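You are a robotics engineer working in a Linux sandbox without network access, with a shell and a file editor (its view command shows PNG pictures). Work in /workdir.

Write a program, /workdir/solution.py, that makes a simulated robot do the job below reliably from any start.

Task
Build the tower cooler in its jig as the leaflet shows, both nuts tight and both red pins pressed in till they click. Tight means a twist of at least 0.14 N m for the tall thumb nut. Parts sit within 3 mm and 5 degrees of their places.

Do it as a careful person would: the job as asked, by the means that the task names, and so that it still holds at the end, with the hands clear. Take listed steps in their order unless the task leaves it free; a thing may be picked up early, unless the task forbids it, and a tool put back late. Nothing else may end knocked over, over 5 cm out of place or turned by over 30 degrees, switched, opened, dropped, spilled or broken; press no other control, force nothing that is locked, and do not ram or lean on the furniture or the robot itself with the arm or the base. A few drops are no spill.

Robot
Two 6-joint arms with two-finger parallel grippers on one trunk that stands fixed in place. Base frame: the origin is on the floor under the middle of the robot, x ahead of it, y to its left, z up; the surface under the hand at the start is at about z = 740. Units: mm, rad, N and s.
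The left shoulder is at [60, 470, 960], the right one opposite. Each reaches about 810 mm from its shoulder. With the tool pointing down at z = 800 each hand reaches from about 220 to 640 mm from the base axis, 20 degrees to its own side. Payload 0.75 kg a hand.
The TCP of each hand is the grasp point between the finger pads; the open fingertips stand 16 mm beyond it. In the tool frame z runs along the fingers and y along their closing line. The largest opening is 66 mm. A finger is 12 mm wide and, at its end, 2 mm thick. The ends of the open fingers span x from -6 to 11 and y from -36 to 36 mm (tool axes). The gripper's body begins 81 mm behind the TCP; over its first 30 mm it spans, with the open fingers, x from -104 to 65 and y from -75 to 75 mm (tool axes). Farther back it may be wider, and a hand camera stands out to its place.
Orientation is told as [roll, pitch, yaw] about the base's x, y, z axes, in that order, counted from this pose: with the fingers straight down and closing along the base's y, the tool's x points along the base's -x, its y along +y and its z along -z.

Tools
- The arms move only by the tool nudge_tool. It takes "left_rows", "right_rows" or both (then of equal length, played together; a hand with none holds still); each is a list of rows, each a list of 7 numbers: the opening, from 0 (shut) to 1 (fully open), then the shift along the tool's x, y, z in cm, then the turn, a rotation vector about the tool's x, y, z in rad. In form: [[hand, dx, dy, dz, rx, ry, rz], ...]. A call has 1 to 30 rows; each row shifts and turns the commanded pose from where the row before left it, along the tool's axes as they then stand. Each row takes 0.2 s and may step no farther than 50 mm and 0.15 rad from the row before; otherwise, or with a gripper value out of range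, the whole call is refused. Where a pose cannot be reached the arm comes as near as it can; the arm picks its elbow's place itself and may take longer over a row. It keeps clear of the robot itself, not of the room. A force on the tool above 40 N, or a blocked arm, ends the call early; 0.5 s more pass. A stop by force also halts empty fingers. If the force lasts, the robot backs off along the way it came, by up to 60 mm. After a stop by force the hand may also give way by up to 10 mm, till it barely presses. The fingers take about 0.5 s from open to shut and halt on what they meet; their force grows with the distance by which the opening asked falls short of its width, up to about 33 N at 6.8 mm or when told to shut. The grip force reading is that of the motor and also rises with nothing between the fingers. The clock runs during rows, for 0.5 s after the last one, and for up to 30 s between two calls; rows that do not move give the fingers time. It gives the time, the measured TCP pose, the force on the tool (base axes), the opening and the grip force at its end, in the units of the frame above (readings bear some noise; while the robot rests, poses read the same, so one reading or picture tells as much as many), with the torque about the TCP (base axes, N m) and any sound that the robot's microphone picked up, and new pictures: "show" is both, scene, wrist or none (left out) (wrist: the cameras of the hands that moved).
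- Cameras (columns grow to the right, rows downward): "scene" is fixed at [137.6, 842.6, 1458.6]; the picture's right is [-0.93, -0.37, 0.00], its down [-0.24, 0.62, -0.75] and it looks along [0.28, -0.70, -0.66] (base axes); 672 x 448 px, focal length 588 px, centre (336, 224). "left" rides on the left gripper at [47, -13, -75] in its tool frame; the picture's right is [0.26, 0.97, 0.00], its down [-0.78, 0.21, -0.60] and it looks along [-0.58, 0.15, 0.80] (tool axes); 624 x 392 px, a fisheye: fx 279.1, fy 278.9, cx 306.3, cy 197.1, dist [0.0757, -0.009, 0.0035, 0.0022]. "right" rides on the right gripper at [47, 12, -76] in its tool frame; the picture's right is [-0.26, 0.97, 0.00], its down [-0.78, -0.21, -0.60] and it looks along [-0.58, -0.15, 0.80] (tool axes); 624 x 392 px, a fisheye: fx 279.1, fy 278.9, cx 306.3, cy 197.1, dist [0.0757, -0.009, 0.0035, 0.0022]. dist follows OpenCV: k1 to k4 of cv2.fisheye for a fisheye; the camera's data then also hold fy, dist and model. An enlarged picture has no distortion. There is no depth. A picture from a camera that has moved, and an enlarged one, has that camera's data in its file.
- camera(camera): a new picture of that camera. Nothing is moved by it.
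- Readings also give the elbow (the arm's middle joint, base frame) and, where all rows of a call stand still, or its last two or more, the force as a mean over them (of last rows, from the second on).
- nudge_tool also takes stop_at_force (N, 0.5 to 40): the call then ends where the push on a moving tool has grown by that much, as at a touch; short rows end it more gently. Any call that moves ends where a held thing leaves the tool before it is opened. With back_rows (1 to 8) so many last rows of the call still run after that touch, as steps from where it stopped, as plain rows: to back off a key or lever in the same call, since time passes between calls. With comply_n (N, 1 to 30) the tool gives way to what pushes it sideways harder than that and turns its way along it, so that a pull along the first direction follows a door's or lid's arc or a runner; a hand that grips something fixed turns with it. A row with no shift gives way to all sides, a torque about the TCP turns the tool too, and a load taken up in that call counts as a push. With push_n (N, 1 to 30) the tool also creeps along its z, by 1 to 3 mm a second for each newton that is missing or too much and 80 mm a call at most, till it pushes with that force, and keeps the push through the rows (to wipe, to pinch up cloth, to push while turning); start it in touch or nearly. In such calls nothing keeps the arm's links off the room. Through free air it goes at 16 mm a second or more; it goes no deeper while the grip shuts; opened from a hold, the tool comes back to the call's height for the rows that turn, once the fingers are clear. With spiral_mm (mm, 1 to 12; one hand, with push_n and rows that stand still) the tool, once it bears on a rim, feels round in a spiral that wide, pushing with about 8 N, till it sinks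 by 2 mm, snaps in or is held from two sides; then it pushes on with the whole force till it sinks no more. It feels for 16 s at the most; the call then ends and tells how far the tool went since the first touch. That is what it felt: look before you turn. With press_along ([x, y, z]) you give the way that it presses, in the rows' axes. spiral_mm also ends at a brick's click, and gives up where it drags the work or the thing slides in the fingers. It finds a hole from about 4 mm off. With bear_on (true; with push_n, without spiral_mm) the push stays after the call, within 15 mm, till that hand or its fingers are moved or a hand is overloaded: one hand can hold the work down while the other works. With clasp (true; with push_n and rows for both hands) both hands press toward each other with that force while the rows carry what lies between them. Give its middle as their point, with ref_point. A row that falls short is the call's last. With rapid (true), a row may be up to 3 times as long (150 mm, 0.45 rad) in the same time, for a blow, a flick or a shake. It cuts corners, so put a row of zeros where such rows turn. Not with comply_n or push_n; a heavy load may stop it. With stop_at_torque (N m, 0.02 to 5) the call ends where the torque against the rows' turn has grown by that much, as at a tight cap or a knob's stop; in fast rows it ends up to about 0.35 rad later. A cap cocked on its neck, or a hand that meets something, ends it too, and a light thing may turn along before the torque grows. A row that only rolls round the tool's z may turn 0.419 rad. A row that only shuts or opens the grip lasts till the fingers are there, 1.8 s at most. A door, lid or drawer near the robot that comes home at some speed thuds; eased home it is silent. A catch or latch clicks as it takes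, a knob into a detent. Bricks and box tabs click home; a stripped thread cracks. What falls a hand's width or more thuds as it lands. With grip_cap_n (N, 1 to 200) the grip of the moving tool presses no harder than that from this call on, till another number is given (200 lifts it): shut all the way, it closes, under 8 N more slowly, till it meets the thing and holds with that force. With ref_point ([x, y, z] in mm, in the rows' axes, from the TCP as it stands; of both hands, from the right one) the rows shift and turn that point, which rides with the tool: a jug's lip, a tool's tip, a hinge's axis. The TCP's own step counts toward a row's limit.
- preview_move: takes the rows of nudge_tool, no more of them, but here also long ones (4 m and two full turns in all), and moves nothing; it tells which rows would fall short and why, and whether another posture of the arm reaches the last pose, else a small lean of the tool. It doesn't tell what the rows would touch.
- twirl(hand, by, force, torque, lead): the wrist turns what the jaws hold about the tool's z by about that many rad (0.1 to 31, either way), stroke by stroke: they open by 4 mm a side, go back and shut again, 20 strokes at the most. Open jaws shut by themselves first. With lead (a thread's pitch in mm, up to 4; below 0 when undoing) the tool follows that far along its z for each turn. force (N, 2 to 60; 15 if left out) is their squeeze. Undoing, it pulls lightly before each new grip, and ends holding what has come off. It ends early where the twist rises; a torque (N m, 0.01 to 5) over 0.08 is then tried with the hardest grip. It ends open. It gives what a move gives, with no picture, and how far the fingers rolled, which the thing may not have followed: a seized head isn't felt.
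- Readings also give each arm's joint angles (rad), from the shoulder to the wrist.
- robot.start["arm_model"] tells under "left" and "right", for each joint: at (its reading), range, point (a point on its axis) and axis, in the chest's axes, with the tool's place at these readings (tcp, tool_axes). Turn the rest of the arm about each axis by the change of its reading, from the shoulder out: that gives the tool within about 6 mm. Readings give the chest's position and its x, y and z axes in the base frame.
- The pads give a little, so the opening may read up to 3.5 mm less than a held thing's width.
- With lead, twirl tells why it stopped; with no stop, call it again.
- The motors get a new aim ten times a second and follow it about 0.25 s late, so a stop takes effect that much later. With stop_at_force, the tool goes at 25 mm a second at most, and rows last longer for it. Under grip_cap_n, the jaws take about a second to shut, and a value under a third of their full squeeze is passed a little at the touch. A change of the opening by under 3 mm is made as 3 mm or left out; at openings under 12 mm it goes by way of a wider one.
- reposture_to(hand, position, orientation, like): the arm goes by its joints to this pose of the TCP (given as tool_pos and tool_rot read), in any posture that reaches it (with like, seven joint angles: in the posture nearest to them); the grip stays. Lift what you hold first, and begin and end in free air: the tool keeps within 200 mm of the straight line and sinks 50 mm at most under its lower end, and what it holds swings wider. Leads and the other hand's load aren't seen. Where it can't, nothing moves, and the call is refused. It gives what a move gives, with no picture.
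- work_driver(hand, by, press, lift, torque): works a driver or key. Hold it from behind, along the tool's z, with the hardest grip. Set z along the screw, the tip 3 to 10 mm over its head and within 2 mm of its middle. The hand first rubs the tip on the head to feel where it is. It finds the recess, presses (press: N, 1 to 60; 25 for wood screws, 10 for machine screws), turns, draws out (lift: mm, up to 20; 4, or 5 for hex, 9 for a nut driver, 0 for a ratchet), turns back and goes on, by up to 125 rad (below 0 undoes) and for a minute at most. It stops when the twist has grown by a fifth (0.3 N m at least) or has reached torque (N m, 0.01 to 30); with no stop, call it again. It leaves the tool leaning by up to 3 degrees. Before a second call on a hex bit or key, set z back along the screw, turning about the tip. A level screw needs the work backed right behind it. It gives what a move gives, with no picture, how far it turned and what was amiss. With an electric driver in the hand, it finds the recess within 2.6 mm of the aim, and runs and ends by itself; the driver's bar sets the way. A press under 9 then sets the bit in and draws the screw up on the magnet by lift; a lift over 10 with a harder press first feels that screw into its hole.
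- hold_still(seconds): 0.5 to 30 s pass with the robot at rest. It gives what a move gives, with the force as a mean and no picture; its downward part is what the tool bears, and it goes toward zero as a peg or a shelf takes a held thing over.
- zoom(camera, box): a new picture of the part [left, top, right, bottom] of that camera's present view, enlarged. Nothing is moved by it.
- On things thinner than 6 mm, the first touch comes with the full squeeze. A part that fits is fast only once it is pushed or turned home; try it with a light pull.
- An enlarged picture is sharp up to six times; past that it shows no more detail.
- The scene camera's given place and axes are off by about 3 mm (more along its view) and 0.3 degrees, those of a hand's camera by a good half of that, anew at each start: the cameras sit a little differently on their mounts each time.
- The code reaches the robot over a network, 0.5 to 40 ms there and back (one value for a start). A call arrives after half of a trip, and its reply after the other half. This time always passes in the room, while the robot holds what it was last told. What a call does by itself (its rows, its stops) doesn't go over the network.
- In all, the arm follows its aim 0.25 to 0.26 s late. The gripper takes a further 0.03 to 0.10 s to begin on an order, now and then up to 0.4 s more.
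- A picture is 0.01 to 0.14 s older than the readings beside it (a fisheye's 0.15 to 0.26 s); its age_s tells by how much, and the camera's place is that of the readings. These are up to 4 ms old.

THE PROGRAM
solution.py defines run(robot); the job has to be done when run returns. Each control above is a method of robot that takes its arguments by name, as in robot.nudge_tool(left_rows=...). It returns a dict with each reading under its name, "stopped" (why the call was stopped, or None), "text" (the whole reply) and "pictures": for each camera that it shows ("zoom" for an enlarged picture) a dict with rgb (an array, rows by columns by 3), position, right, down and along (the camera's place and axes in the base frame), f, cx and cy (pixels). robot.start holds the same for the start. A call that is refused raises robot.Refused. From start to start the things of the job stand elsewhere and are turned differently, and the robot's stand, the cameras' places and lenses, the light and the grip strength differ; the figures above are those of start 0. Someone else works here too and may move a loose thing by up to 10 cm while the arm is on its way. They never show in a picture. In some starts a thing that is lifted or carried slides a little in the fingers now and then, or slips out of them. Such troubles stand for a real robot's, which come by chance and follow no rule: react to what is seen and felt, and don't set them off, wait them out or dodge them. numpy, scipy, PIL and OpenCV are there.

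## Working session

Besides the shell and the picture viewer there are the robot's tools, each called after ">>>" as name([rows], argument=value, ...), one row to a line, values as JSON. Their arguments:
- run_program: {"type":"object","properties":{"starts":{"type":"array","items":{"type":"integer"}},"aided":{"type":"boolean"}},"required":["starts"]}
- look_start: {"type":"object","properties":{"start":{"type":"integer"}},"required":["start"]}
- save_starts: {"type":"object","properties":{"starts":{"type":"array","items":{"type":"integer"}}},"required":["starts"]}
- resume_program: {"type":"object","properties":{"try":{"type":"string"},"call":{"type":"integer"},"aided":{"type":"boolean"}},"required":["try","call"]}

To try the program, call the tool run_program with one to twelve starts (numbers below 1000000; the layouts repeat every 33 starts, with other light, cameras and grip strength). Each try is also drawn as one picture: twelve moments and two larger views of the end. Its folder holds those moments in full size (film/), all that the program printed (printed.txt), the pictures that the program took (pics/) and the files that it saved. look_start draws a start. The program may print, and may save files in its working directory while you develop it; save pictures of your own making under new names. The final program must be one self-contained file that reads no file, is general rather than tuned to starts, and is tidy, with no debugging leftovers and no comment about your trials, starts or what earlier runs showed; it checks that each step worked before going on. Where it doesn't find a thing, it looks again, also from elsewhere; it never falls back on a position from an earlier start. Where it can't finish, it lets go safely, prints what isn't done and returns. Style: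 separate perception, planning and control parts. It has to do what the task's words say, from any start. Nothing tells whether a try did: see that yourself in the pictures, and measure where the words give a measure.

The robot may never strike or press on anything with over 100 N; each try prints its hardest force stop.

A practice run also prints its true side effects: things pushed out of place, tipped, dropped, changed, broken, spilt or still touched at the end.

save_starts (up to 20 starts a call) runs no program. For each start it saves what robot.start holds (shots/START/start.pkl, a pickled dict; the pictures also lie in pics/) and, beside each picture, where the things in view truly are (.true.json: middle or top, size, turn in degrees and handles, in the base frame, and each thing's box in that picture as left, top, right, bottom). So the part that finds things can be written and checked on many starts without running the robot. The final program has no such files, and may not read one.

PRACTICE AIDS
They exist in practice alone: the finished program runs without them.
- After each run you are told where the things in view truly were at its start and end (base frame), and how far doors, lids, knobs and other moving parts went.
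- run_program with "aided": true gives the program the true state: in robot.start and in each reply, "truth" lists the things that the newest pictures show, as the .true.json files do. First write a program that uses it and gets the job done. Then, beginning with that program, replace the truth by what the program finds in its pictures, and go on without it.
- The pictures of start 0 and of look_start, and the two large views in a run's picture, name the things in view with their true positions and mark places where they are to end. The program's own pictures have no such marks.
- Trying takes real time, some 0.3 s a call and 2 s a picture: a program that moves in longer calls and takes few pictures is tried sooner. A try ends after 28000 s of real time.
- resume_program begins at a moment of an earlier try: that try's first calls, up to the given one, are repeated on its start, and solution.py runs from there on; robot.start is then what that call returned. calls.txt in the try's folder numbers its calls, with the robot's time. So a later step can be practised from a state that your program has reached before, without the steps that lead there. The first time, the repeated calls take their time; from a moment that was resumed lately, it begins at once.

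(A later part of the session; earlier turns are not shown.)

```bash
cd /workdir; cat src/g_arm.py src/i_handle.py
```

```text
# =====================================================================================
# Control: moving one arm and taking its pictures
# =====================================================================================

class Arm:
    """Drives one hand by rows.

    A soft joint trails its command by an amount that hangs on the way it last moved, its
    `heading`. That amount is added to every command; `trim` learns what the model lacks."""

    STIFFNESS = np.array([100.0, 550, 450, 25, 70, 25])
    LEARNING = np.array([0.55, 0.35, 0.45, 0.5, 0.45, 0.5])

    def __init__(self, robot, world, hand):
        self.robot, self.world, self.hand, self.chain, self.name = robot, world, hand, hand.chain, hand.name
        self.opening, self.reply = FULL_OPENING, robot.start
        self.goal = self.turning_point = self.command = hand.reading
        self.heading, self.trim = np.ones(6), np.zeros((2, 6))
        self.parked, self.gripped, self.clicks = False, None, 0

    def take(self, reply):
        self.reply = reply
        self.clicks += any(sound in str(reply.get("heard")) for sound in ("snap", "click"))
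        for hand in self.world.hands:
            hand.read(reply)
        self.world.moved(self.hand, self.hand.reading)
        return reply

    def holds(self):
        """Whether the shut fingers still stand as far apart as when they gripped."""
        return self.opening == 0 and self.gripped is not None and self.hand.width > max(self.gripped - 2.5, 1.5)

    def band(self, reading):
        """How far the command has to lead each joint to move it back, and to move it ahead."""
        _, T, axes, points = self.chain.links(reading)
        weight = 1.6 + (points[2] - points[1] + T[:3, 3] - points[3]) @ np.cross(axes[1], UP) / 208
        return self.trim + rad([[-0.12, -weight, -0.6, -0.1, -0.2, -0.15],
                                [0.12, -0.12 * weight, -0.1, 0.1, 0.12, 0.15]])

    def trailing(self, reading):
        back, ahead = self.band(reading)
        return np.where(self.heading > 0, ahead, back)

    def command_for(self, reading):
        """The command that brings the joints on from the last goal to these readings."""
        travel = (reading - self.turning_point) * self.heading
        self.heading = np.where(travel < -rad(0.06), -self.heading, self.heading)
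        self.turning_point = np.where((travel > 0) | (travel < -rad(0.06)), reading, self.turning_point)
        self.trim *= np.exp(-np.abs(reading - self.goal) * (3, 0.7, 1.5, 3, 3, 3))
        self.goal = reading
        return reading + self.trailing(reading)

    def reposture(self, reading):
        """Go by the joints to these readings; that also makes the commanded pose known again."""
        command = self.command_for(reading)
        T = self.chain.pose(command)
        turn = Rotation.from_matrix(T[:3, :3] @ POINTING_DOWN).as_euler("xyz")
        self.take(self.robot.reposture_to(hand=self.name, position=T[:3, 3].tolist(), orientation=turn.tolist(),
                                          like=np.insert(command, 2, 0).tolist()))
        self.command = command

    def rows_to(self, commands):
        """Rows through the commands, split where a step would be too long."""
        rows, aim = [], self.chain.pose(self.command)
        for self.command in commands:
            start, end = aim, self.chain.pose(self.command)
            change = gap(start, end)
            longest = 0.148 if np.abs(change[:5]).max() > 1e-9 else 0.4
            parts = int(max(norm(change[:3]) / 49, norm(change[3:]) / longest)) + 1
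            for part in range(1, parts + 1):
                row, aim = gap(aim, start @ step(change * part / parts)), start @ step(change * part / parts)
                rows.append([self.opening / FULL_OPENING, *(row[:3] / 10).tolist(), *row[3:].tolist()])
        return rows

    def play(self, rows, **options):
        """Play the rows. A stop that the options do not ask for, a pose out of reach or a lost load is a mishap."""
        load = self.hand.load if self.holds() else None
        for first in range(0, len(rows), 30):
            reply = self.take(self.robot.nudge_tool(**{self.name + "_rows": rows[first:first + 30]}, **options))
            debug_arm(self)
            stop = reply["stopped"] or ("out of reach" if "out of reach" in reply["text"] else "")
            if stop or "push_n" in options:
                self.trim[:] = 0
                self.reposture(self.hand.reading)
            if load and (not self.holds() or "left the tool" in stop):
                self.gripped = None
                raise Mishap(f"the {load.kind} slipped out of the {self.name} hand")
            if stop and not ("stop_at_torque" in options and ("torque" in stop or "left the tool" in stop)):
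                raise Mishap(f"the {self.name} arm was stopped: {stop}")
        return reply

    def send(self, commands):
        return self.play(self.rows_to(commands))

    def follow(self, path, speed=200.0, rest=0):
        """Move along true joint angles at this speed (mm/s), more slowly near both ends."""
        self.parked = False
        path = np.array([self.goal] + [q - self.hand.error() for q in path])
        tools = [self.chain.pose(q) for q in path]
        steps = [gap(A, B) for A, B in zip(tools, tools[1:])]
        run = np.r_[0, np.cumsum([max(norm(s[:3]), 300 * norm(s[3:])) + 1e-6 for s in steps])]
        pace = np.minimum(0.2 * speed, 14 + 0.6 * np.minimum(run, run[-1] - run))
        time = np.r_[0, np.cumsum(np.diff(run) * 2 / (pace[1:] + pace[:-1]))]
        marks = np.linspace(0, time[-1], int(time[-1] + 0.8) + 1 + (time[-1] < 0.2))[1:]
        commands = [self.command_for(np.array([np.interp(mark, time, joint) for joint in path.T])) for mark in marks]
        return self.send(commands + commands[-1:] * rest)

    def planned(self):
        """The true joint angles that the arm was last sent to."""
        return self.goal + self.hand.error()

    def line(self, T, speed=100.0, rest=0):
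        return self.follow(straight(self.chain, self.chain.pose(self.planned()), T), speed, rest)

    def travel(self, room, q, rest=1):
        opening = self.hand.width if self.hand.load else max(self.opening, self.hand.width)
        return self.follow(route(room, self.hand, self.planned(), q, opening), 200.0, rest)

    def force(self):
        return np.array(self.reply[self.name + "_force"])

    def ease(self, T, learn=True):
        """One short step to T, making up for part of what the last one fell short by; gives the upward force."""
        if learn:
            self.trim[(self.heading > 0).astype(int), np.arange(6)] += self.LEARNING * (self.goal - self.hand.reading)
        self.send([self.command_for(self.chain.joints(T) - self.hand.error())])
        debug("  eased", self.hand.where()[:3, 3] - T[:3, 3], self.force()[2])
        return self.force()[2]

    def press(self, poses, forces):
        """Go through poses that the tool is about at, and push with these forces (base axes)."""
        commands = []
        for T, force in zip(poses, forces):
            self.goal = self.turning_point = self.chain.joints(T) - self.hand.error()
            torques = self.chain.slopes(self.goal)[:3].T @ (force @ T[:3, :3]) / 1000
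            commands.append(self.goal + self.trailing(self.goal) + torques / self.STIFFNESS)
        return self.send(commands)

    def set_opening(self, opening, rows=1):
        self.opening, self.gripped = float(np.clip(opening, 0, FULL_OPENING)), None
        self.send([self.command] * rows)
        self.gripped = self.hand.width

    def poise(self, T):
        """Tell each joint the middle of its friction at T, where rolling and gripping do not make it creep."""
        self.goal = self.turning_point = self.chain.joints(T) - self.hand.error()
        self.trim[:] = 0
        self.poised, self.drift = self.goal + self.band(self.goal).mean(0), np.zeros(6)

    def centre(self, T):
        """While poised, let the joints with little friction make up for part of the miss; gives that miss."""
        now, light = self.hand.where(), [0, 2, 3, 4]
        miss = carry(inv(now), carry(T, (0, 0, FINGER_TIP))) - (0, 0, FINGER_TIP)
        slopes = (adjoint(shift(z=-FINGER_TIP)) @ self.chain.slopes(self.hand.joints()))[:3, light]
        self.drift[light] = np.clip(self.drift[light] + 0.4 * np.linalg.pinv(slopes) @ miss, -rad(2), rad(2))
        debug("  centre", miss, np.degrees(self.drift), np.degrees(self.hand.reading - self.command))
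        return norm(miss)

    def roll(self, opening, angle, **options):
        """While poised, set the opening and then roll to this angle; gives the reply."""
        aim = self.poised + self.drift + (0, 0, 0, 0, 0, self.chain.side * angle)
        start = np.r_[aim[:5], self.command[5]]
        rows = self.rows_to([start]) if (start != self.command).any() else []
        if opening != self.opening:
            self.opening = opening
            rows += self.rows_to([start])
        self.goal = self.turning_point = np.r_[self.goal[:5], aim[5]]
        parts = int(abs(aim[5] - start[5]) / 0.22) + 1 if options else 1
        return self.play(rows + self.rows_to(np.linspace(start, aim, parts + 1)[1:]), **options)

    def twist(self):
        """The torque against a clockwise roll."""
        return -float(np.array(self.reply[self.name + "_torque"]) @ read_pose(self.reply, self.name)[:3, 2])

    def wipe(self, pull, push):
        """Keep pushing down with this force while the tool is shifted."""
        start, count = self.hand.where(), int(norm(pull) / 7) + 1
        tools = [shift(*(pull * k / count)) @ start for k in range(count + 1)]
        commands = [self.command_for(self.chain.joints(T) - self.hand.error()) for T in tools]
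        down = -UP @ self.chain.pose(self.command)[:3, :3]
        self.play(self.rows_to(commands[:1] * 4 + commands), push_n=push, press_along=down.tolist())

    def look(self, point, radius):
        """An enlarged picture of what lies within the radius of the point."""
        hand, lens = self.hand, self.hand.lens
        seen = carry(inv(hand.where() @ hand.mount.T), point)
        depth = max(seen[2], 0.4 * norm(seen))
        half = float(np.clip(radius * norm(seen) / depth ** 2, 0.17, 0.9))
        rays = np.clip(seen[:2] / depth, half - 2, 2 - half) + half * np.array([[-1, 0], [1, 0], [0, -0.3], [0, 0.3]])
        K = np.array([[lens["f"], 0, lens["cx"]], [0, lens["fy"], lens["cy"]], [0, 0, 1.0]])
        uv = cv2.fisheye.distortPoints(rays[None], K, np.array(lens["dist"], float))[0]
        height, width = lens["rgb"].shape[:2]
        top = float(np.clip(uv[2, 1], 0, height - 12))
        box = [max(uv[0, 0], 0.0), top, min(uv[1, 0], width), np.clip(uv[3, 1], top + 12, height)]
        picture = self.robot.zoom(camera=self.name, box=[float(v) for v in box])["pictures"]["zoom"]
        view = View(picture, None)
        view.hand, view.reading = hand, self.chain.joints(camera_pose(picture) @ inv(hand.given_mount))
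        view.screens = [(shape, inv(hand.mount.T) @ T, 2.0) for shape, T in fingers_at(hand.width)]
        hand.reading = view.reading
        self.world.aim_view(view)
        return view


# =====================================================================================
# Control: taking, moving and seating parts
# =====================================================================================

class Misplaced(Mishap):
    """A thing is not where it was thought to be."""

    def __init__(self, thing):
        super().__init__(f"the {thing.kind} is not where it was")
        self.thing = thing


class Handler:
    """Does single moves with the parts, each measured from close by."""

    def __init__(self, scout, planner, tower):
        self.scout, self.planner, self.tower, self.world, self.jig = scout, planner, tower, scout.world, tower.jig

    def see_closely(self, arm, thing):
        """Measure a thing anew from where the hand is."""
        radius = max(thing.shape.radius + 22, 60 * (thing.parent is self.jig))
        world, view = self.world, arm.look(thing.middle(), radius)
        if thing.parent is self.jig:
            self.tower.see(view, thing)
        elif thing.parent:
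            world.observe(view, thing.parent)
        before = thing.where()  # dev
        kind, fit = thing.kind, world.match(view, thing) if thing.parent else match_lying(world, view, thing)
        if thing.parent is None and kind.round and Finder(world, view).reconsider(thing, fit):
            raise Mishap(f"the {kind} lies otherwise than it seemed")
        if fit.score >= 0.35:
            world.accept(view, thing, fit)
        debug("pick fit", thing.kind, round(fit.score, 2), fit.samples, show(gap(before, thing.where())))
        debug_view(world, view, "pick")
        if fit.score < 0.35 and thing not in self.tower.parts.values():
            raise Misplaced(thing)
        if kind in PLATES:
            sort_plates(world, [Finder(world, view)])
            if thing.kind is not kind:
                raise Mishap(f"what looked like the {kind} is the {thing.kind}")

    def rise_clear(self, arm, least=20):
        """Go straight up till the hand and its load are free of all things."""
        room, chain, T = Room(self.world, floor=TABLE - 20), arm.chain, arm.chain.pose(arm.planned())
        rise = next((height for height in range(least, 130, 5) if room.clearance(
            chain, chain.joints(shift(z=height) @ T), arm.hand.width, 8, arm.hand.load) > 7), least + 40)
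        arm.line(shift(z=rise) @ T, 60)

    def pick(self, arm, thing, grip):
        world, hand, chain = self.world, arm.hand, arm.chain
        room, T = Room(world, [thing]), thing.where() @ grip.T
        before = chain.joints(T @ shift(z=-Planner.BACK_OFF))
        roomy = (g for g in (8, 6.5) if room.clearance(chain, chain.joints(T), grip.width + 2 * g) > 3)
        gap_mm = next(roomy, Planner.PICK_GAP)
        opening = min(grip.width + 2 * gap_mm, FULL_OPENING)
        wide_view = grip.width < 20 and thing.parent is None and room.clearance(chain, before, FULL_OPENING) > 7
        arm.opening = FULL_OPENING if wide_view else opening
        arm.travel(Room(world), before)
        self.see_closely(arm, thing)
        T, arm.opening = thing.where() @ grip.T, opening
        hand.shunned.append(T)
        arm.line(T @ shift(z=-28))
        free = min(arm.ease(T @ shift(z=-20)), 4)
        for back in (12, 5, 0, 0, 0, 0):
            if arm.ease(T @ shift(z=-back)) > free + 4.5 or not back and norm((hand.where() - T)[:2, 3]) < 1.5:
                break
        if gap(T, hand.where())[2] < -7:
            arm.line(T @ shift(z=-Planner.BACK_OFF))
            if thing.parent:
                raise Mishap(f"the hand met something on its way to the {thing.kind}")
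            raise Misplaced(thing)
        hand.shunned.pop()
        slid = gap(T, hand.where()) * (1, 0, 1, 0, 1, 0)
        arm.set_opening(0)
        debug("gripped", hand.width, arm.reply[arm.name + "_grasp_force"], show(gap(T, hand.where())))
        if not -min(5, grip.width / 3) < hand.width - grip.width < 3:
            arm.set_opening(max(opening, hand.width + 8))
            arm.line(T @ shift(z=-Planner.BACK_OFF))
            raise Misplaced(thing)
        thing.T = inv(grip.T @ step(slid))
        world.put(thing, thing.T, play_in_grip(thing, (1.5, 0.8, 1.5), (1.5, 3, 2)), hand)
        self.rise_clear(arm)

    def hold_for(self, holds):
        """The best of the part's poses for the grip that it is held in, or None."""
        index = holds.cheapest()
        return index and holds.parts[index[0], index[2]]

    def release(self, arm):
        arm.set_opening(arm.hand.width + 2 * Planner.RELEASE_GAP + 2)

    def lay_down(self, arm, thing, *choices):
        """Put the held part on the table or into the rack, at the best pose of the first list that has one in reach."""
        world, hand, room = self.world, arm.hand, Room(self.world)
        see_load(world, arm.look(thing.middle(), thing.shape.radius + 20), thing)
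        holds = (self.planner.laying(room, hand, thing.kind, poses, present_grip(hand)) for poses in choices if poses)
        W = next((W for W in map(self.hold_for, holds) if W is not None), None)
        if W is None:
            raise Mishap(f"the {thing.kind} cannot be put down as it is held")
        rack = world.all(RACK)[0]
        slot = inv(rack.T) @ W
        racked = thing.kind is PIPE and norm(slot[:2, 3]) < max(RACK_PLACES) + 1
        arm.travel(room, arm.chain.joints(shift(z=45 if racked else 25) @ W @ inv(thing.T)))
        if racked:
            world.observe(arm.look(rack.middle(), 90), rack)
            W = rack.T @ slot
        T = W @ inv(thing.T)
        free = [arm.ease(shift(z=height) @ T) for height in ((40, 35, 28, 21, 14) if racked else (15,))][0]
        for height in (7, 1, -3, -6):
            if arm.ease(shift(z=height) @ T, height > 0) > free + 2:
                break
        W = shift(*(thing.where() - W)[:2, 3]) @ W
        self.release(arm)
        world.put(thing, *((slot, 4 * PIPE_IN_SLOT, rack) if racked else (W, on_table(W, 2, 3))))
        arm.line(shift(z=30) @ hand.where(), 80, rest=1)

    def put_aside(self, arm):
        """Lay the load down near by: in one of its rests if the grip allows, else as it is held."""
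        planner, room, thing = self.planner, Room(self.world), arm.hand.load
        rests = planner.resting_poses(room, thing, thing.middle())
        self.lay_down(arm, thing, rests, planner.leaving_poses(room, thing))

    def touch(self, hand, thing, T):
        """Bring the nearly shut fingertips down on the thing; T is the tool's pose as the thing is thought to lie."""
        arm, on_thing = self.scout.call(hand), inv(thing.where()) @ T
        arm.opening = 30.0
        arm.travel(Room(self.world), arm.chain.joints(shift(z=30) @ T))
        self.see_closely(arm, thing)
        T, arm.opening = pose(T[:3, :3], (thing.where() @ on_thing)[:3, 3]), POKING_OPENING
        free = np.median([arm.ease(shift(z=height) @ T, height < 14) for height in (20, 14, 9, 5)])
        for height in (2, -1, -4, -7):
            if arm.ease(shift(z=height) @ T, height > 0) > free + 2.5:
                break
        return arm, T

    def drag(self, thing, hand, T, pull):
        """Draw a thing that no grip reaches nearer, with the fingertips on its top."""
        debug("DRAG", thing.kind, thing.middle(), hand.name, pull, np.degrees(lean_of(T)))
        arm, _ = self.touch(hand, thing, T)
        start = hand.where()
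        arm.wipe(pull, 4)
        debug("wiped", (hand.where() - start)[:3, 3], arm.force())
        self.world.put(thing, shift(*(hand.where() - start)[:2, 3]) @ thing.T, on_table(thing.T, 5, 10))
        arm.line(shift(z=35) @ hand.where(), 60)
        self.scout.find_again(thing)

    def poke(self, seat, pushes):
        """Push the seat's part down with the fingertips, harder each time, till it clicks."""
        thing, room = self.tower.parts[seat], Room(self.world, [self.tower.parts[seat]])
        spot = thing.top_spots()[:1]
        pokes = [(*best_poke(room, hand, spot, (30 * UP, -4 * UP), 36), hand) for hand in self.world.hands]
        _, T, hand = min(pokes, key=lambda poke: poke[0] + 0.3 * self.scout.arm_of(poke[2]).parked)
        if T is None:
            raise Mishap(f"the {thing.kind} cannot be pushed down")
        debug("poke", hand.name, np.degrees(lean_of(T)))
        arm, T = self.touch(hand, thing, T)
        for push in pushes:
            if not arm.clicks:
                T[2, 3] = hand.where()[2, 3]
                arm.press([T] * 3, [-push * UP] * 3)
                debug("pushed", push, hand.where()[:3, 3] - thing.top_spots()[0], arm.force(), arm.clicks)
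        arm.line(shift(z=35) @ T, 60)
        arm.set_opening(30)

    def line_up(self, arm, thing, seat):
        """Bring the held part over its seat and measure both; gives the twin of the seat's pose that it faces."""
        world, hand, chain = self.world, arm.hand, arm.chain
        W = self.hold_for(self.planner.seating(Room(world), hand, seat, self.jig.T @ seat.T, present_grip(hand)))
        if W is None:
            if not thing.kind.round:
                hand.shunned += [self.jig.T @ seat.T @ twin @ inv(thing.T) for twin in thing.kind.twins]
            raise Mishap(f"the {thing.kind} cannot be seated as it is held")
        target = inv(self.jig.T) @ W
        T = self.jig.T @ shift(seat.aside, 0, seat.entry + 28) @ target @ inv(thing.T)
        if thing.kind in PLATES:
            beside = shift(*(-40 * unit(T[:3, 0] * (1, 1, 0)))) @ T
            T = beside if np.isfinite(chain.strain(beside)) else T
        arm.travel(Room(world), chain.joints(T))
        self.measure(arm, thing, seat)
        return target

    def measure(self, arm, thing, seat):
        """Measure the held part and the tower in one picture; gives how far the seat's mouth is off its place."""
        seat_middle = carry(self.jig.T @ seat.T, (0, 0, seat.entry / 2))
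        view = arm.look((thing.middle() + seat_middle) / 2, max(thing.shape.radius + 15, 60))
        see_load(self.world, view, thing)
        self.tower.see(view)
        bias = self.tower.bias(view, seat)
        debug_view(self.world, view, "over")
        return bias

    def insert(self, arm, thing, seat, target, wider):
        """Lower the held part into its seat till it meets something or may be let go; gives whether it is in."""
        def tool(height, x=0.0, y=0.0, yaw=0.0):
            return self.jig.T @ shift(x, y, height) @ target @ pose(rot_z(yaw)) @ inv(thing.T)

        def offset():
            debug("  at", (inv(self.jig.T) @ thing.where() - target)[:3, 3], np.degrees(gap(self.jig.T @ target, thing.where())[3:]), arm.force(), arm.hand.width)
            return (inv(self.jig.T) @ thing.where() - target)[:3, 3]

        def rub(height, size, push):
            turn = np.linspace(0, 4 * np.pi, 13)
            ways = np.c_[np.cos(turn), np.sin(turn), rad(0.5) * np.sin(1.5 * turn)]
            ways *= size * np.abs(np.sin(turn / 4))[:, None] ** 0.5
            arm.press([tool(height, *way) for way in ways], [np.r_[0.2 * way[:2], -push] for way in ways])
            debug("rubbed", size)

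        chain, room = arm.chain, Room(self.world)
        lowest = next((h for h in np.arange(0, seat.short, 2.0)
                       if room.clearance(chain, chain.joints(tool(h)), arm.hand.width + 8, 3) > 1.5), seat.short)
        arm.line(tool(seat.entry + 23), 80)
        free = [arm.ease(tool(seat.entry + 17)), arm.ease(tool(seat.entry + 12))]
        target = shift(*self.measure(arm, thing, seat)) @ target
        free.append(arm.ease(tool(seat.entry + 8)))
        for aim in seat.entry + np.array([5, 4, 3.2, 2.4, 1.6]):
            free.append(arm.ease(tool(aim)))
            now = offset()
            if norm(now[:2]) < 0.9 or now[2] < seat.entry + 1.2:
                break
        now, free, rubs, push = now[2], np.median(free), 0, 0.0
        while aim > -9 and now > lowest + (2.2 if push > 2.5 else 1 if lowest else -5):
            aim -= min(4.5 if now > seat.entry - 6 or now < 16 else 8, max(now - lowest, 3))
            push = arm.ease(tool(aim), push < 1.5) - free
            now = before = offset()[2]
            if push > 3 and now > lowest + 2.2 or now - aim > 12:
                if rubs < 2:
                    rubs += 1
                    rub(now, 1 + rubs + wider, 2 + rubs)
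                    now, push = offset()[2], arm.force()[2] - free
                    aim = now - max(push, 1.5)
                if now > before - 1 and rubs == 2:
                    break
        if not -3.5 < now - lowest < min(3.5, 0.55 * seat.entry):
            return False
        if thing.kind.round:
            self.measure(arm, thing, seat)
        return norm(offset()[:2]) < 4.5

    def seat_part(self, arm, thing, seat):
        target = self.line_up(arm, thing, seat)
        for wider in (0, 0.5, 1):
            if self.insert(arm, thing, seat, target, wider):
                self.release(arm)
                self.tower.enter(seat, thing, target)
                arm.line(shift(z=35) @ arm.hand.where(), 80, rest=1)
                return
            arm.line(self.jig.T @ shift(z=seat.entry + 30) @ target @ inv(thing.T), 60)
        arm.hand.shunned.append(self.jig.T @ target @ inv(thing.T))
        raise Mishap(f"the {thing.kind} would not go into its seat")

    def views_of(self, thing, aslant):
        """Yield views of a thing in the jig: from where the hand is (unless aslant), then from elsewhere."""
        def dislike(way):
            return slant(way, aslant or rad(30)) + 12 * self.world.hidden(thing, middle + 200 * way)

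        arm, other = sorted(self.scout.arms, key=lambda arm: arm.parked)
        middle, radius, earlier = thing.middle(), max(thing.shape.radius + 20, 70), [arm.hand.where()]
        seen = carry(inv(arm.hand.where() @ arm.hand.mount.T), middle)
        if not aslant and norm(seen) < min(260, 1.6 * seen[2]):
            yield arm.look(middle, radius)
        for hand in (arm.hand, arm.hand, other.hand, other.hand):
            view = self.scout.visit(hand, middle, 200, radius + 20, earlier, dislike)
            earlier.append(hand.where())
            if view:
                yield view

    def inspect(self, seat, height=0.0, aslant=0.0):
        """Whether the seat's part is this high over its home; to count as elsewhere, it has to show there twice."""
        tower, thing, sightings = self.tower, self.tower.parts[seat], []
        for view in self.views_of(thing, aslant):
            if tower.locate(view, seat, height):
                if tower.sits(seat, height) or any(norm(gap(T, thing.T)[:3]) < 3 for T in sightings):
                    return tower.sits(seat, height)
                sightings.append(thing.T)
        if not sightings:
            raise Misplaced(tower.parts.pop(seat))
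        thing.T = sightings[-1]
        return False
```

```bash
cd /workdir; cat src/f_plan.py
```

```text
# =====================================================================================
# Planning: room, viewpoints, routes and grips
# =====================================================================================

class Mishap(Exception):
    """A step went otherwise than planned; it may work when tried again."""


TRUNK = (Shape().box((0, 181), 600, (TABLE, 845))
         .box((0, 140), (380, 560), (845, 960)).box((0, 140), (-560, -380), (845, 960)).done(50))
HAND_CLOUD = palm_shape().add(*fingers_at(FULL_OPENING)[0]).add(*fingers_at(FULL_OPENING)[1]).done(16).cloud


def lean_of(T):
    return np.arccos(np.clip(-T[..., 2, 2], -1, 1))


class Room:
    """The space that the things leave free as they stand now, above the given floor."""

    def __init__(self, world, apart=(), floor=TABLE, spare=2.0, more=()):
        self.clouds = [carry(thing.where(), thing.shape.cloud) for thing in world.things
                       if thing not in apart and not isinstance(thing.parent, Hand)] + list(more)
        self.lows = np.reshape([cloud.min(0) for cloud in self.clouds], (-1, 3))
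        self.highs = np.reshape([cloud.max(0) for cloud in self.clouds], (-1, 3))
        self.floor, self.spare = floor, spare

    def distance(self, shape, W, limit, floor_spare=0.0):
        corners = carry(W, shape.corners)
        low, high = corners.min(0), corners.max(0)
        least = min(limit, low[2] - self.floor + floor_spare)
        for index in np.flatnonzero((self.lows < high + limit).all(1) & (self.highs > low - limit).all(1)):
            cloud = self.clouds[index]
            cloud = cloud[((cloud > low - limit) & (cloud < high + limit)).all(1)]
            if len(cloud) and least > -3:
                least = min(least, shape.distance(carry(inv(W), cloud), max(least, 0.1)))
        return least

    def highest(self, spot, reach):
        """The height of the highest thing near the spot."""
        return max((height_near(cloud, spot, reach) for cloud in self.clouds), default=TABLE)

    def clearance(self, chain, q, opening, limit=8.0, load=None):
        """The room round the arm; the farther a link is from the fingers, the more it needs."""
        forearm, T, _, _ = chain.links(q)
        bodies = [(shape, T @ U, 0.0, 3.0) for shape, U in fingers_at(opening)]
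        bodies += [(PALM, T, self.spare, 0.0), (FOREARM, forearm, 10.0, 0.0)]
        limit = TRUNK.distance(carry(chain.pose(q - chain.offset.value), HAND_CLOUD), limit + 2) - 2
        if load is not None:
            bodies.append((load.shape, T @ load.T, 0.0, 0.0))
            limit = TRUNK.distance(carry(T @ load.T, load.shape.corners), limit)
        for shape, W, spare, floor_spare in bodies:
            limit = min(limit, self.distance(shape, W, limit + spare, floor_spare) - spare)
            if limit < -2:
                break
        return limit


def neighbours(world, thing, within):
    """The loose parts that come so near the thing."""
    cloud = carry(thing.where(), thing.shape.cloud)
    return [other for other in world.things if other is not thing and other.parent is None and other.kind in PARTS
            and other.shape.distance(carry(inv(other.T), cloud), within) < within]


def is_covered(world, thing):
    """Whether a loose part lies on the thing."""
    room = Room(world, set(world.things) - set(neighbours(world, thing, 4)), floor=0)
    return any(room.distance(thing.shape, shift(z=rise) @ thing.where(), 1) < -1.5 for rise in (5, 10, 16))


def steepness(way):
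    """The cost of looking at something from this way, when a view from straight above is best."""
    return (np.arccos(min(way[2], 1)) / 0.4) ** 2


def slant(way, best=rad(25)):
    """The same, when a view from aside is best."""
    return ((np.arccos(min(way[2], 1)) - best) / 0.25) ** 2


def viewpoint(room, hand, point, distance, unlike=(), dislike=steepness):
    """Joint angles at which the camera sees the point from a way that is liked, and unlike from these tool poses."""
    chain, eye, squint = hand.chain, hand.mount.T[:3, 3], rad(14)
    back = np.arctan2(*(chain.shoulder - point)[1::-1])
    ways = [(0.0, 0.0)] + list(itertools.product(rad([14, 27, 40, 52]), back + rad([0, 45, -45, 100, -100, 180])))
    turns = np.array([rot_z(side) @ rot_y(tilt) @ rot_z(roll) @ POINTING_DOWN @ rot_y(squint)
                      for tilt, side in ways for roll in rad(24) * np.arange(15)])
    poses = np.array([pose(R, point - R @ (eye + distance * rot_y(-squint)[:, 2])) for R in turns])
    angles, rays = chain.joints(poses), turns @ rot_y(-squint)[:, 2]
    cost = chain.strain(poses) + np.repeat([dislike(-ray) for ray in rays[::15]], 15)
    cost += 0.4 * np.abs(angles - hand.joints()).max(1)
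    for T in unlike:
        cost += 3 * np.exp(np.einsum("ijk,jk->i", turns, T[:3, :3]) - 3)
        cost += 2 * np.exp(-(np.linalg.norm(rays - T[:3, :3] @ rot_y(-squint)[:, 2], axis=1) / 0.25) ** 2)
    for index in np.argsort(cost)[:60]:
        if np.isfinite(cost[index]) and room.clearance(chain, angles[index], FULL_OPENING, 25) > 20:
            return angles[index]
    return None


def between(chain, a, b, pitch=12.0):
    """Joint angles from a to b, b included, in small steps of the tool."""
    travel = norm(chain.pose(a)[:3, 3] - chain.pose(b)[:3, 3]) + 150 * np.abs(b - a).max()
    return list(np.linspace(a, b, int(travel / pitch) + 2)[1:])


def straight(chain, A, B, pitch=5.0):
    """Joint angles along the tool's straight line from A to B, B included."""
    change = gap(A, B)
    count = int((norm(change[:3]) + 150 * norm(change[3:])) / pitch) + 1
    return list(chain.joints(np.array([A @ step(change * t) for t in np.arange(1, count + 1) / count]), 602))


def route(room, hand, start, end, opening):
    """The lowest way between two postures that keeps clear of everything."""
    chain = hand.chain
    A, B = chain.pose(start), chain.pose(end)
    if norm(A[:3, 3] - B[:3, 3]) < 1 and np.abs(start - end).max() < 0.01:
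        return [end]
    roomy = 14.0
    ends = [room.clearance(chain, q, opening, roomy, hand.load) for q in (start, end)]

    def free(path, widening):
        tools = np.array([chain.pose(q)[:3, 3] for q in [start] + path])
        turns = np.abs(np.diff([start] + path, axis=0)).max(1)
        run = np.cumsum(np.linalg.norm(np.diff(tools, axis=0), axis=1) + 60 * turns)
        need = np.minimum(roomy, np.minimum(ends[0] + widening * run, ends[1] + widening * (run[-1] - run)) - 1.5)
        need = np.maximum(need, min(*ends, 3.5) - 1.5)
        order = np.argsort(np.arange(len(path)) * 0.618 % 1)
        return all(room.clearance(chain, path[i], opening, max(need[i], 0) + 0.5, hand.load) >= need[i] for i in order)

    def rise(T, level, backwards):
        way = -T[:3, 2] if backwards else UP
        return shift(*(way * max(level - T[2, 3], 0) / max(way[2], 0.5))) @ T

    lowest = min(A[2, 3], B[2, 3])
    levels = lowest + np.array([0, 25, 55, 90, 130, 175, 230, 300])
    for widening, level, backwards in itertools.product((0.08, 0.02, -0.03), levels, (False, True)):
        up, down = (straight(chain, T, rise(T, level, backwards), 10) for T in (A, B))
        path = up + between(chain, up[-1], down[-1]) + down[-2::-1] + [end]
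        if free(path, widening):
            return path
    raise Mishap(f"no free way for the {hand.name} hand")


def present_grip(hand):
    """The grip in which the hand holds its load, as a list."""
    return [Grip(inv(hand.load.T), hand.width, 0)]


class Holds:
    """What it costs one hand to hold a kind of part at each of some poses, by each of its grips.

    The tool has to get to the given heights over the pose and `back` behind it. Reach is
    weighed at once; room is checked only for the holds that come into question.
    Grips that are given have been taken already, and make do with less room."""

    def __init__(self, room, hand, kind, poses, heights, back, gap_mm, lean_weight, grips=None):
        self.room, self.hand, self.heights, self.back, self.gap = room, hand, heights, back, gap_mm
        self.grips, self.need = (kind.grips, 0.8) if grips is None else (grips, -0.7)
        self.parts = np.array(poses)[:, None] @ kind.twins
        self.tools = self.parts[:, None] @ np.array([grip.T for grip in self.grips])[:, None]
        lean = lean_of(self.tools)
        self.cost = np.where(lean < rad(80), lean_weight * lean ** 2, np.inf)
        for cost, tools in zip(self.cost, self.tools):
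            able = np.isfinite(cost)
            cost[able] += np.max([hand.chain.strain(T) for T in self.stations(tools[able])], axis=0)
        for T in hand.shunned:
            near = np.linalg.norm(self.tools[..., :3, 3] - T[:3, 3], axis=-1) < 70
            self.cost += 6 * near * np.exp(4 * (np.einsum("...jk,jk", self.tools[..., :3, :3], T[:3, :3]) - 3))
        self.checked = np.zeros(self.cost.shape, bool)

    def stations(self, T):
        return [shift(z=h) @ T for h in self.heights] + ([T @ shift(z=-self.back)] if self.back else [])

    def best(self):
        """The least cost for each pose and grip."""
        return self.cost.min(2)

    def cheapest(self, extra=0.0):
        """The index of the best hold, with an extra cost for each pose; None if there is none."""
        while True:
            costs = self.best() + np.reshape(extra, (-1, 1))
            place, grip = np.unravel_index(costs.argmin(), costs.shape)
            if not np.isfinite(costs.min()):
                return None
            if self.confirm(place, grip):
                return self.choice(place, grip)

    def choice(self, place, grip):
        return place, grip, int(self.cost[place, grip].argmin())

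    def confirm(self, place, grip):
        """Whether the best twin's cost already counts its room; if not, it does from now on."""
        index, chain = self.choice(place, grip), self.hand.chain
        if self.checked[index]:
            return True
        room, width = 5.0, self.grips[grip].width
        tool, wide = self.tools[index], min(width + 2 * self.gap, FULL_OPENING)
        on_the_way = [(tool @ shift(z=-back), wide) for back in np.arange(14, self.back, 14)]
        for T, opening in [*itertools.product(self.stations(tool), (wide, width - 2)), *on_the_way]:
            room = min(room, self.room.clearance(chain, chain.joints(T), opening, room)) if room > self.need else room
        self.cost[index] += ((5 - room) / 2.5) ** 2 if room > self.need else np.inf
        self.checked[index] = True
        return False


class Transfer:
    """One hand's move of a part from one of the `take` poses to one of the `put` poses, in one grip."""

    def __init__(self, take, put):
        self.take, self.put, self.hand = take, put, take.hand
        self.liking = np.array([grip.cost for grip in take.grips])

    def costs(self):
        """The cost for each pair of poses and each grip."""
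        return self.take.best()[:, None] + self.put.best()[None] + self.liking

    def confirm(self, source, target, grip):
        return self.take.confirm(source, grip) and self.put.confirm(target, grip)

    def plan(self, source, target, grip, cost):
        index, part, chosen = self.take.choice(source, grip), self.take.parts[source, 0], self.take.grips[grip]
        grip = Grip(inv(part) @ self.take.tools[index], chosen.width, chosen.cost)
        return Move(self.hand, grip, self.put.parts[target, 0], cost)


class Move:
    """Which hand takes a part in which grip, and where it puts it."""

    def __init__(self, hand, grip, target, cost):
        self.hand, self.grip, self.target, self.cost = hand, grip, target, cost


def cheapest(*stages):
    """The first move of the best chain, or None. A stage holds each hand's transfer, and ends where the next begins."""
    while True:
        costs, onward = [np.array([transfer.costs() for transfer in stage]) for stage in stages], [np.zeros(1)]
        for cost in costs[::-1]:
            onward.insert(0, (cost.min((0, 3)) + onward[0]).min(1))
        if not np.isfinite(onward[0][0]):
            return None
        source, chain = 0, []
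        for stage, cost, rest in zip(stages, costs, onward[1:]):
            total = cost[:, source] + rest[:, None]
            which, target, grip = np.unravel_index(total.argmin(), total.shape)
            chain.append((stage[which], source, target, grip))
            source = target
        if all(transfer.confirm(*index) for transfer, *index in chain):
            return chain[0][0].plan(*chain[0][1:], float(onward[0][0]))


class Planner:
    """Chooses how to get a part to its seat."""

    BACK_OFF, PICK_GAP, RELEASE_GAP = 55.0, 5.0, 3.0

    def __init__(self, world, table):
        self.world, self.table = world, table

    def taking(self, room, hand, kind, poses, lift=30.0):
        return Holds(room, hand, kind, poses, (0, lift), self.BACK_OFF, self.PICK_GAP, 2.0)

    def seating(self, room, hand, seat, target, grips=None):
        heights = seat.short, (seat.short + seat.entry) / 2, seat.entry + 25
        return Holds(room, hand, seat.kind, [target], heights, 0, self.RELEASE_GAP, 4.0, grips)

    def laying(self, room, hand, kind, poses, grips=None):
        return Holds(room, hand, kind, poses, (0, 30), 0, self.PICK_GAP, 2.0, grips)

    def free_spots(self, room, kind, near):
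        """Yield points on the table that may have room for the kind, the nearest and roomiest first."""
        table, taken = self.table, np.ones(self.table.SIZE, np.uint8)
        for cloud in room.clouds:
            taken[table.cells(cloud)] = 0
        free = cv2.distanceTransform(cv2.erode(taken, np.ones((3, 3))), cv2.DIST_L2, 5) * table.CELL + table.CELL
        free = np.minimum(free, table.inland - 10)
        cost = np.linalg.norm(table.points[..., :2] - near[:2], axis=2)
        cost += 3 * np.maximum(kind.shape.radius + 30 - free, 0)
        cost[free < kind.shape.radius / 2 + 12] = np.inf
        while np.isfinite(cost.min()):
            spot = table.points[np.unravel_index(cost.argmin(), cost.shape)]
            cost[np.linalg.norm(table.points - spot, axis=2) < 45] = np.inf
            yield spot

    def resting_poses(self, room, thing, near):
        """Where the thing could wait: a pipe in the rack, and any part at free spots, turned every way."""
        kind, poses, upward = thing.kind, [], thing.where()[2, 2]
        if kind is PIPE:
            slots = [self.world.all(RACK)[0].T @ shift(x, 0, 4.5) for x in RACK_PLACES]
            others = [pipe.where()[:3, 3] for pipe in self.world.all(PIPE) if pipe is not thing]
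            poses = [W for W in slots if all(norm(other - W[:3, 3]) > 15 for other in others)]
            if upward > 0.7:
                return poses
        rests = kind.rests[:2 if kind is NUT or upward < -0.7 else 1]
        rests = rests + [UPRIGHT] * (kind is PIN and isinstance(thing.parent, Hand))
        if all(abs(rest[2, 2] - upward) > 0.6 for rest in rests):
            rests.append(kind.nearest_rest(thing.where()))
        for spot, rest in ((spot, rest) for spot in self.free_spots(room, kind, near) for rest in rests):
            middle = carry(rest, kind.shape.middle) * (1, 1, 0)
            yaws = rad(np.arange(0, 360 / (len(kind.twins) if rest[2, 2] > 0.99 else 1), 22.5))
            turned = [pose(rot_z(yaw), spot - rot_z(yaw) @ middle) @ rest for yaw in yaws]
            poses += [W for W in turned
                      if room.distance(kind.shape, W, 9, 20) > 8 and self.table.carries(carry(W, kind.shape.corners))]
            if len(poses) > 80:
                break
        return poses

    def leaving_poses(self, room, thing):
        """Where a held thing could be left just as it leans now: at free spots, on the table or a little over it."""
        W, middle = thing.where(), thing.middle()
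        W = shift(-middle[0], -middle[1], -carry(W, thing.shape.corners)[:, 2].min()) @ W
        spots = itertools.islice(self.free_spots(room, thing.kind, middle), 5)
        ways = itertools.product(spots, rad(np.arange(0, 360, 45)), (0, 8))
        return [pose(rot_z(yaw), spot + height * UP) @ W for spot, yaw, height in ways]

    def shut_in(self, thing, tower):
        """Whether no hand could take the thing once these clouds stand in the jig, even with all other parts gone."""
        later = Room(self.world, [other for other in self.world.things if other.kind in PARTS], more=tower)
        return not any(self.taking(later, hand, thing.kind, [thing.where()]).cheapest() for hand in self.world.hands)

    def huddle(self, thing, shove):
        """The thing and, with `shove`, the loose parts that lie against it, which the fingers may push aside."""
        return [thing] + (neighbours(self.world, thing, 12) if shove else [])

    def pulls(self, thing, room):
        """The shifts along the table for which the thing has room."""
        W, middle = thing.where(), thing.middle()
        need = min(2.0, room.distance(thing.shape, W, 4, 20) - 1)

        def free(pull):
            roomy = room.distance(thing.shape, shift(*pull) @ W, 4, 20) > need
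            return roomy and self.table.carries(np.array([middle + 1.2 * pull]))

        rays = [[rot_z(way)[:, 0] * length for length in range(10, 161, 10)] for way in rad(np.arange(0, 360, 15))]
        return np.reshape([pull for ray in rays for pull in list(itertools.takewhile(free, ray))[1:]], (-1, 3))

    def drag(self, thing, shove=False):
        """For a thing that no grip reaches: a hand, its pose with the fingertips on the thing, and a level shift.

        Best is a shift to where the thing can be gripped, next one toward the place that the hands reach well."""
        world, room = self.world, Room(self.world, self.huddle(thing, shove))
        pulls, spots, options = self.pulls(thing, room), thing.top_spots(), []
        for hand in world.hands if len(pulls) else ():
            if best_poke(room, hand, spots, (30 * UP, 0 * UP), 52)[1] is None:
                continue
            gain = norm(thing.middle()[:2] - self.meeting_place(hand))
            gain -= np.linalg.norm((thing.middle() + pulls)[:, :2] - self.meeting_place(hand), axis=1)
            options += [(60 - gain[index] / 10, hand, pulls[index]) for index in np.flatnonzero(gain > 8)]
            for taker in world.hands:
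                holds = self.taking(room, taker, thing.kind, [shift(*pull) @ thing.where() for pull in pulls])
                for hold in itertools.islice(iter(lambda: holds.cheapest(np.linalg.norm(pulls, axis=1) / 30), None), 3):
                    options.append((holds.cost[hold] + norm(pulls[hold[0]]) / 30, hand, pulls[hold[0]]))
                    holds.cost[np.linalg.norm(pulls - pulls[hold[0]], axis=1) < 25] = np.inf
        tried = []
        for _, hand, pull in sorted(options, key=lambda option: option[0]):
            if len(tried) < 30 and all(other is not hand or norm(pull - before) > 18 for other, before in tried):
                tried.append((hand, pull))
                T = best_poke(room, hand, spots, (30 * UP, 0 * UP, pull / 2, pull), 52)[1]
                if T is not None:
                    return hand, T, pull
        return None if shove else self.drag(thing, True)

    @staticmethod
    def meeting_place(hand=None):
        """A point that both hands reach well, or this one a little better."""
        return np.array([310.0, -40.0 * hand.chain.side if hand else 0.0])

    def moves(self, thing, seat, tower=(), shove=False):
        """The best direct move of the thing to its seat, and a function for the best first move of a relay.

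        `tower` holds the clouds of what will have been built between the relay's two moves."""
        world, kind = self.world, thing.kind
        room, later = Room(world, [thing]), Room(world, [thing], more=tower)
        about = Room(world, self.huddle(thing, shove))
        takes = [self.taking(about, hand, kind, [thing.where()], 45.0 if thing.parent else 30.0)
                 for hand in world.hands]
        seats = [self.seating(later, hand, seat, world.all(JIG)[0].T @ seat.T) for hand in world.hands]

        def by_relay():
            reaching = [take.hand for take in takes if np.isfinite(take.cost).any()]
            poses = self.resting_poses(room, thing, self.meeting_place(reaching[0] if len(reaching) == 1 else None))
            if not poses:
                return None
            lays = [self.laying(room, hand, kind, poses) for hand in world.hands]
            retakes = [self.taking(later, hand, kind, poses) for hand in world.hands]
            first, second, last = (list(map(Transfer, *ends))
                                   for ends in ((takes, lays), (retakes, lays), (retakes, seats)))
            return cheapest(first, last) or cheapest(first, second, last)

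        return cheapest(list(map(Transfer, takes, seats))), by_relay

    def choose(self, things, seat, shove=False):
        """One of the things, its next move (None if no grip reaches it), and whether that leads to the seat."""
        things = [thing for thing in things if not is_covered(self.world, thing)] or things
        options = [(thing, *self.moves(thing, seat, shove=shove)) for thing in things]
        options.sort(key=lambda option: option[1].cost if option[1] else np.inf)
        first, direct, _ = options[0]
        if direct is None or direct.cost > 9:
            for thing, _, by_relay in options:
                move = by_relay()
                if move and (direct is None or move.cost + 3 < direct.cost):
                    return thing, move, False
        return (first, direct, True) if direct or shove else self.choose(things, seat, True)


def rolls_about(room, chain, axis, need):
    """The longest run of free tool poses that roll about the axis with the closing line nearly level."""
    tools = axis @ ROLLS
    angles, best = chain.joints(tools), []
    able = np.isfinite(chain.strain(tools)) & (np.abs(tools[:, 2, 1]) < np.sin(rad(10)))
    free = [ok and room.clearance(chain, q, NUT_HEAD + 5, 4) > need for ok, q in zip(able, angles)]
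    for first in np.flatnonzero(free):
        run, after = [first], (first + 1) % len(ROLLS)
        while len(run) < 34 and free[after] and (angles[after, 5] - angles[run[-1], 5]) * chain.side > 0:
            run, after = run + [after], (after + 1) % len(ROLLS)
        best = max(best, run, key=len)
    return tools[best]


def best_stroke(world, nut, foot):
    """The hand and the tool's poses for a long roll that turns the nut, with as little lean as reach allows.

    A deep grip well within reach is tried first, then ever tighter ones."""
    room, best = Room(world, [nut], spare=-1.5), (0.0, None, None)
    for height, reach, need, enough in ((25.5, 580, 2, 11), (29.5, 587, 2, 4), (29.5, 587, 1, 3),
                                        (30, 593, 1, 3), (31, 597, -0.5, 0)):
        for hand, side in itertools.product(world.hands, rad(np.arange(0, 360, 6))):
            axes = np.array([pose(rot_z(side) @ rot_y(lean) @ POINTING_DOWN, foot + height * UP)
                             for lean in rad(np.arange(40))])
            axes = axes @ shift(z=4 - FINGER_TIP)
            within = np.flatnonzero(hand.chain.span(axes) < reach)
            if len(within) and (within[0] or not side):
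                tools = rolls_about(room, hand.chain, axes[within[0]], need)
                merit = min(len(tools) - 1, 24) * (1 - 1.5 * lean_of(axes[within[0]]) ** 2 - 0.003 * within[0])
                if merit > best[0]:
                    best = merit, hand, tools
        if best[0] > enough:
            break
    debug("stroke", height, reach, need, best[0])
    return best[1:]


def best_poke(room, hand, points, shifts, most_lean):
    """The cost and the tool's pose at which the fingertips best bear on one of the points, with room for the shifts."""
    ways = itertools.product(*(rad(np.arange(0, end, by)) for end, by in ((most_lean + 1, 4), (360, 15), (360, 45))))
    turns = np.array([pose(rot_z(side) @ rot_y(lean) @ POINTING_DOWN @ rot_z(roll)) for lean, side, roll in ways])
    edges = np.c_[-np.tanh(turns[:, 2, :2] / 0.12) * (4.5, POKING_OPENING / 2 + 1), np.full(len(turns), FINGER_TIP)]
    turns[:, :3, 3] = -np.einsum("ijk,ik->ij", turns[:, :3, :3], edges)
    tools = np.concatenate([shift(*point) @ turns for point in points])
    cost = 6 * lean_of(tools) ** 2 + 12 * tools[:, 2, 1] ** 2
    cost += np.max([hand.chain.strain(shift(*by) @ tools) for by in shifts], axis=0)
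    for index in np.argsort(cost)[:min(600, np.isfinite(cost).sum())]:
        postures = (hand.chain.joints(shift(*by) @ tools[index]) for by in shifts[::-1])
        if all(room.clearance(hand.chain, q, POKING_OPENING, 4) > 3 for q in postures):
            return cost[index], tools[index]
    return np.inf, None
```

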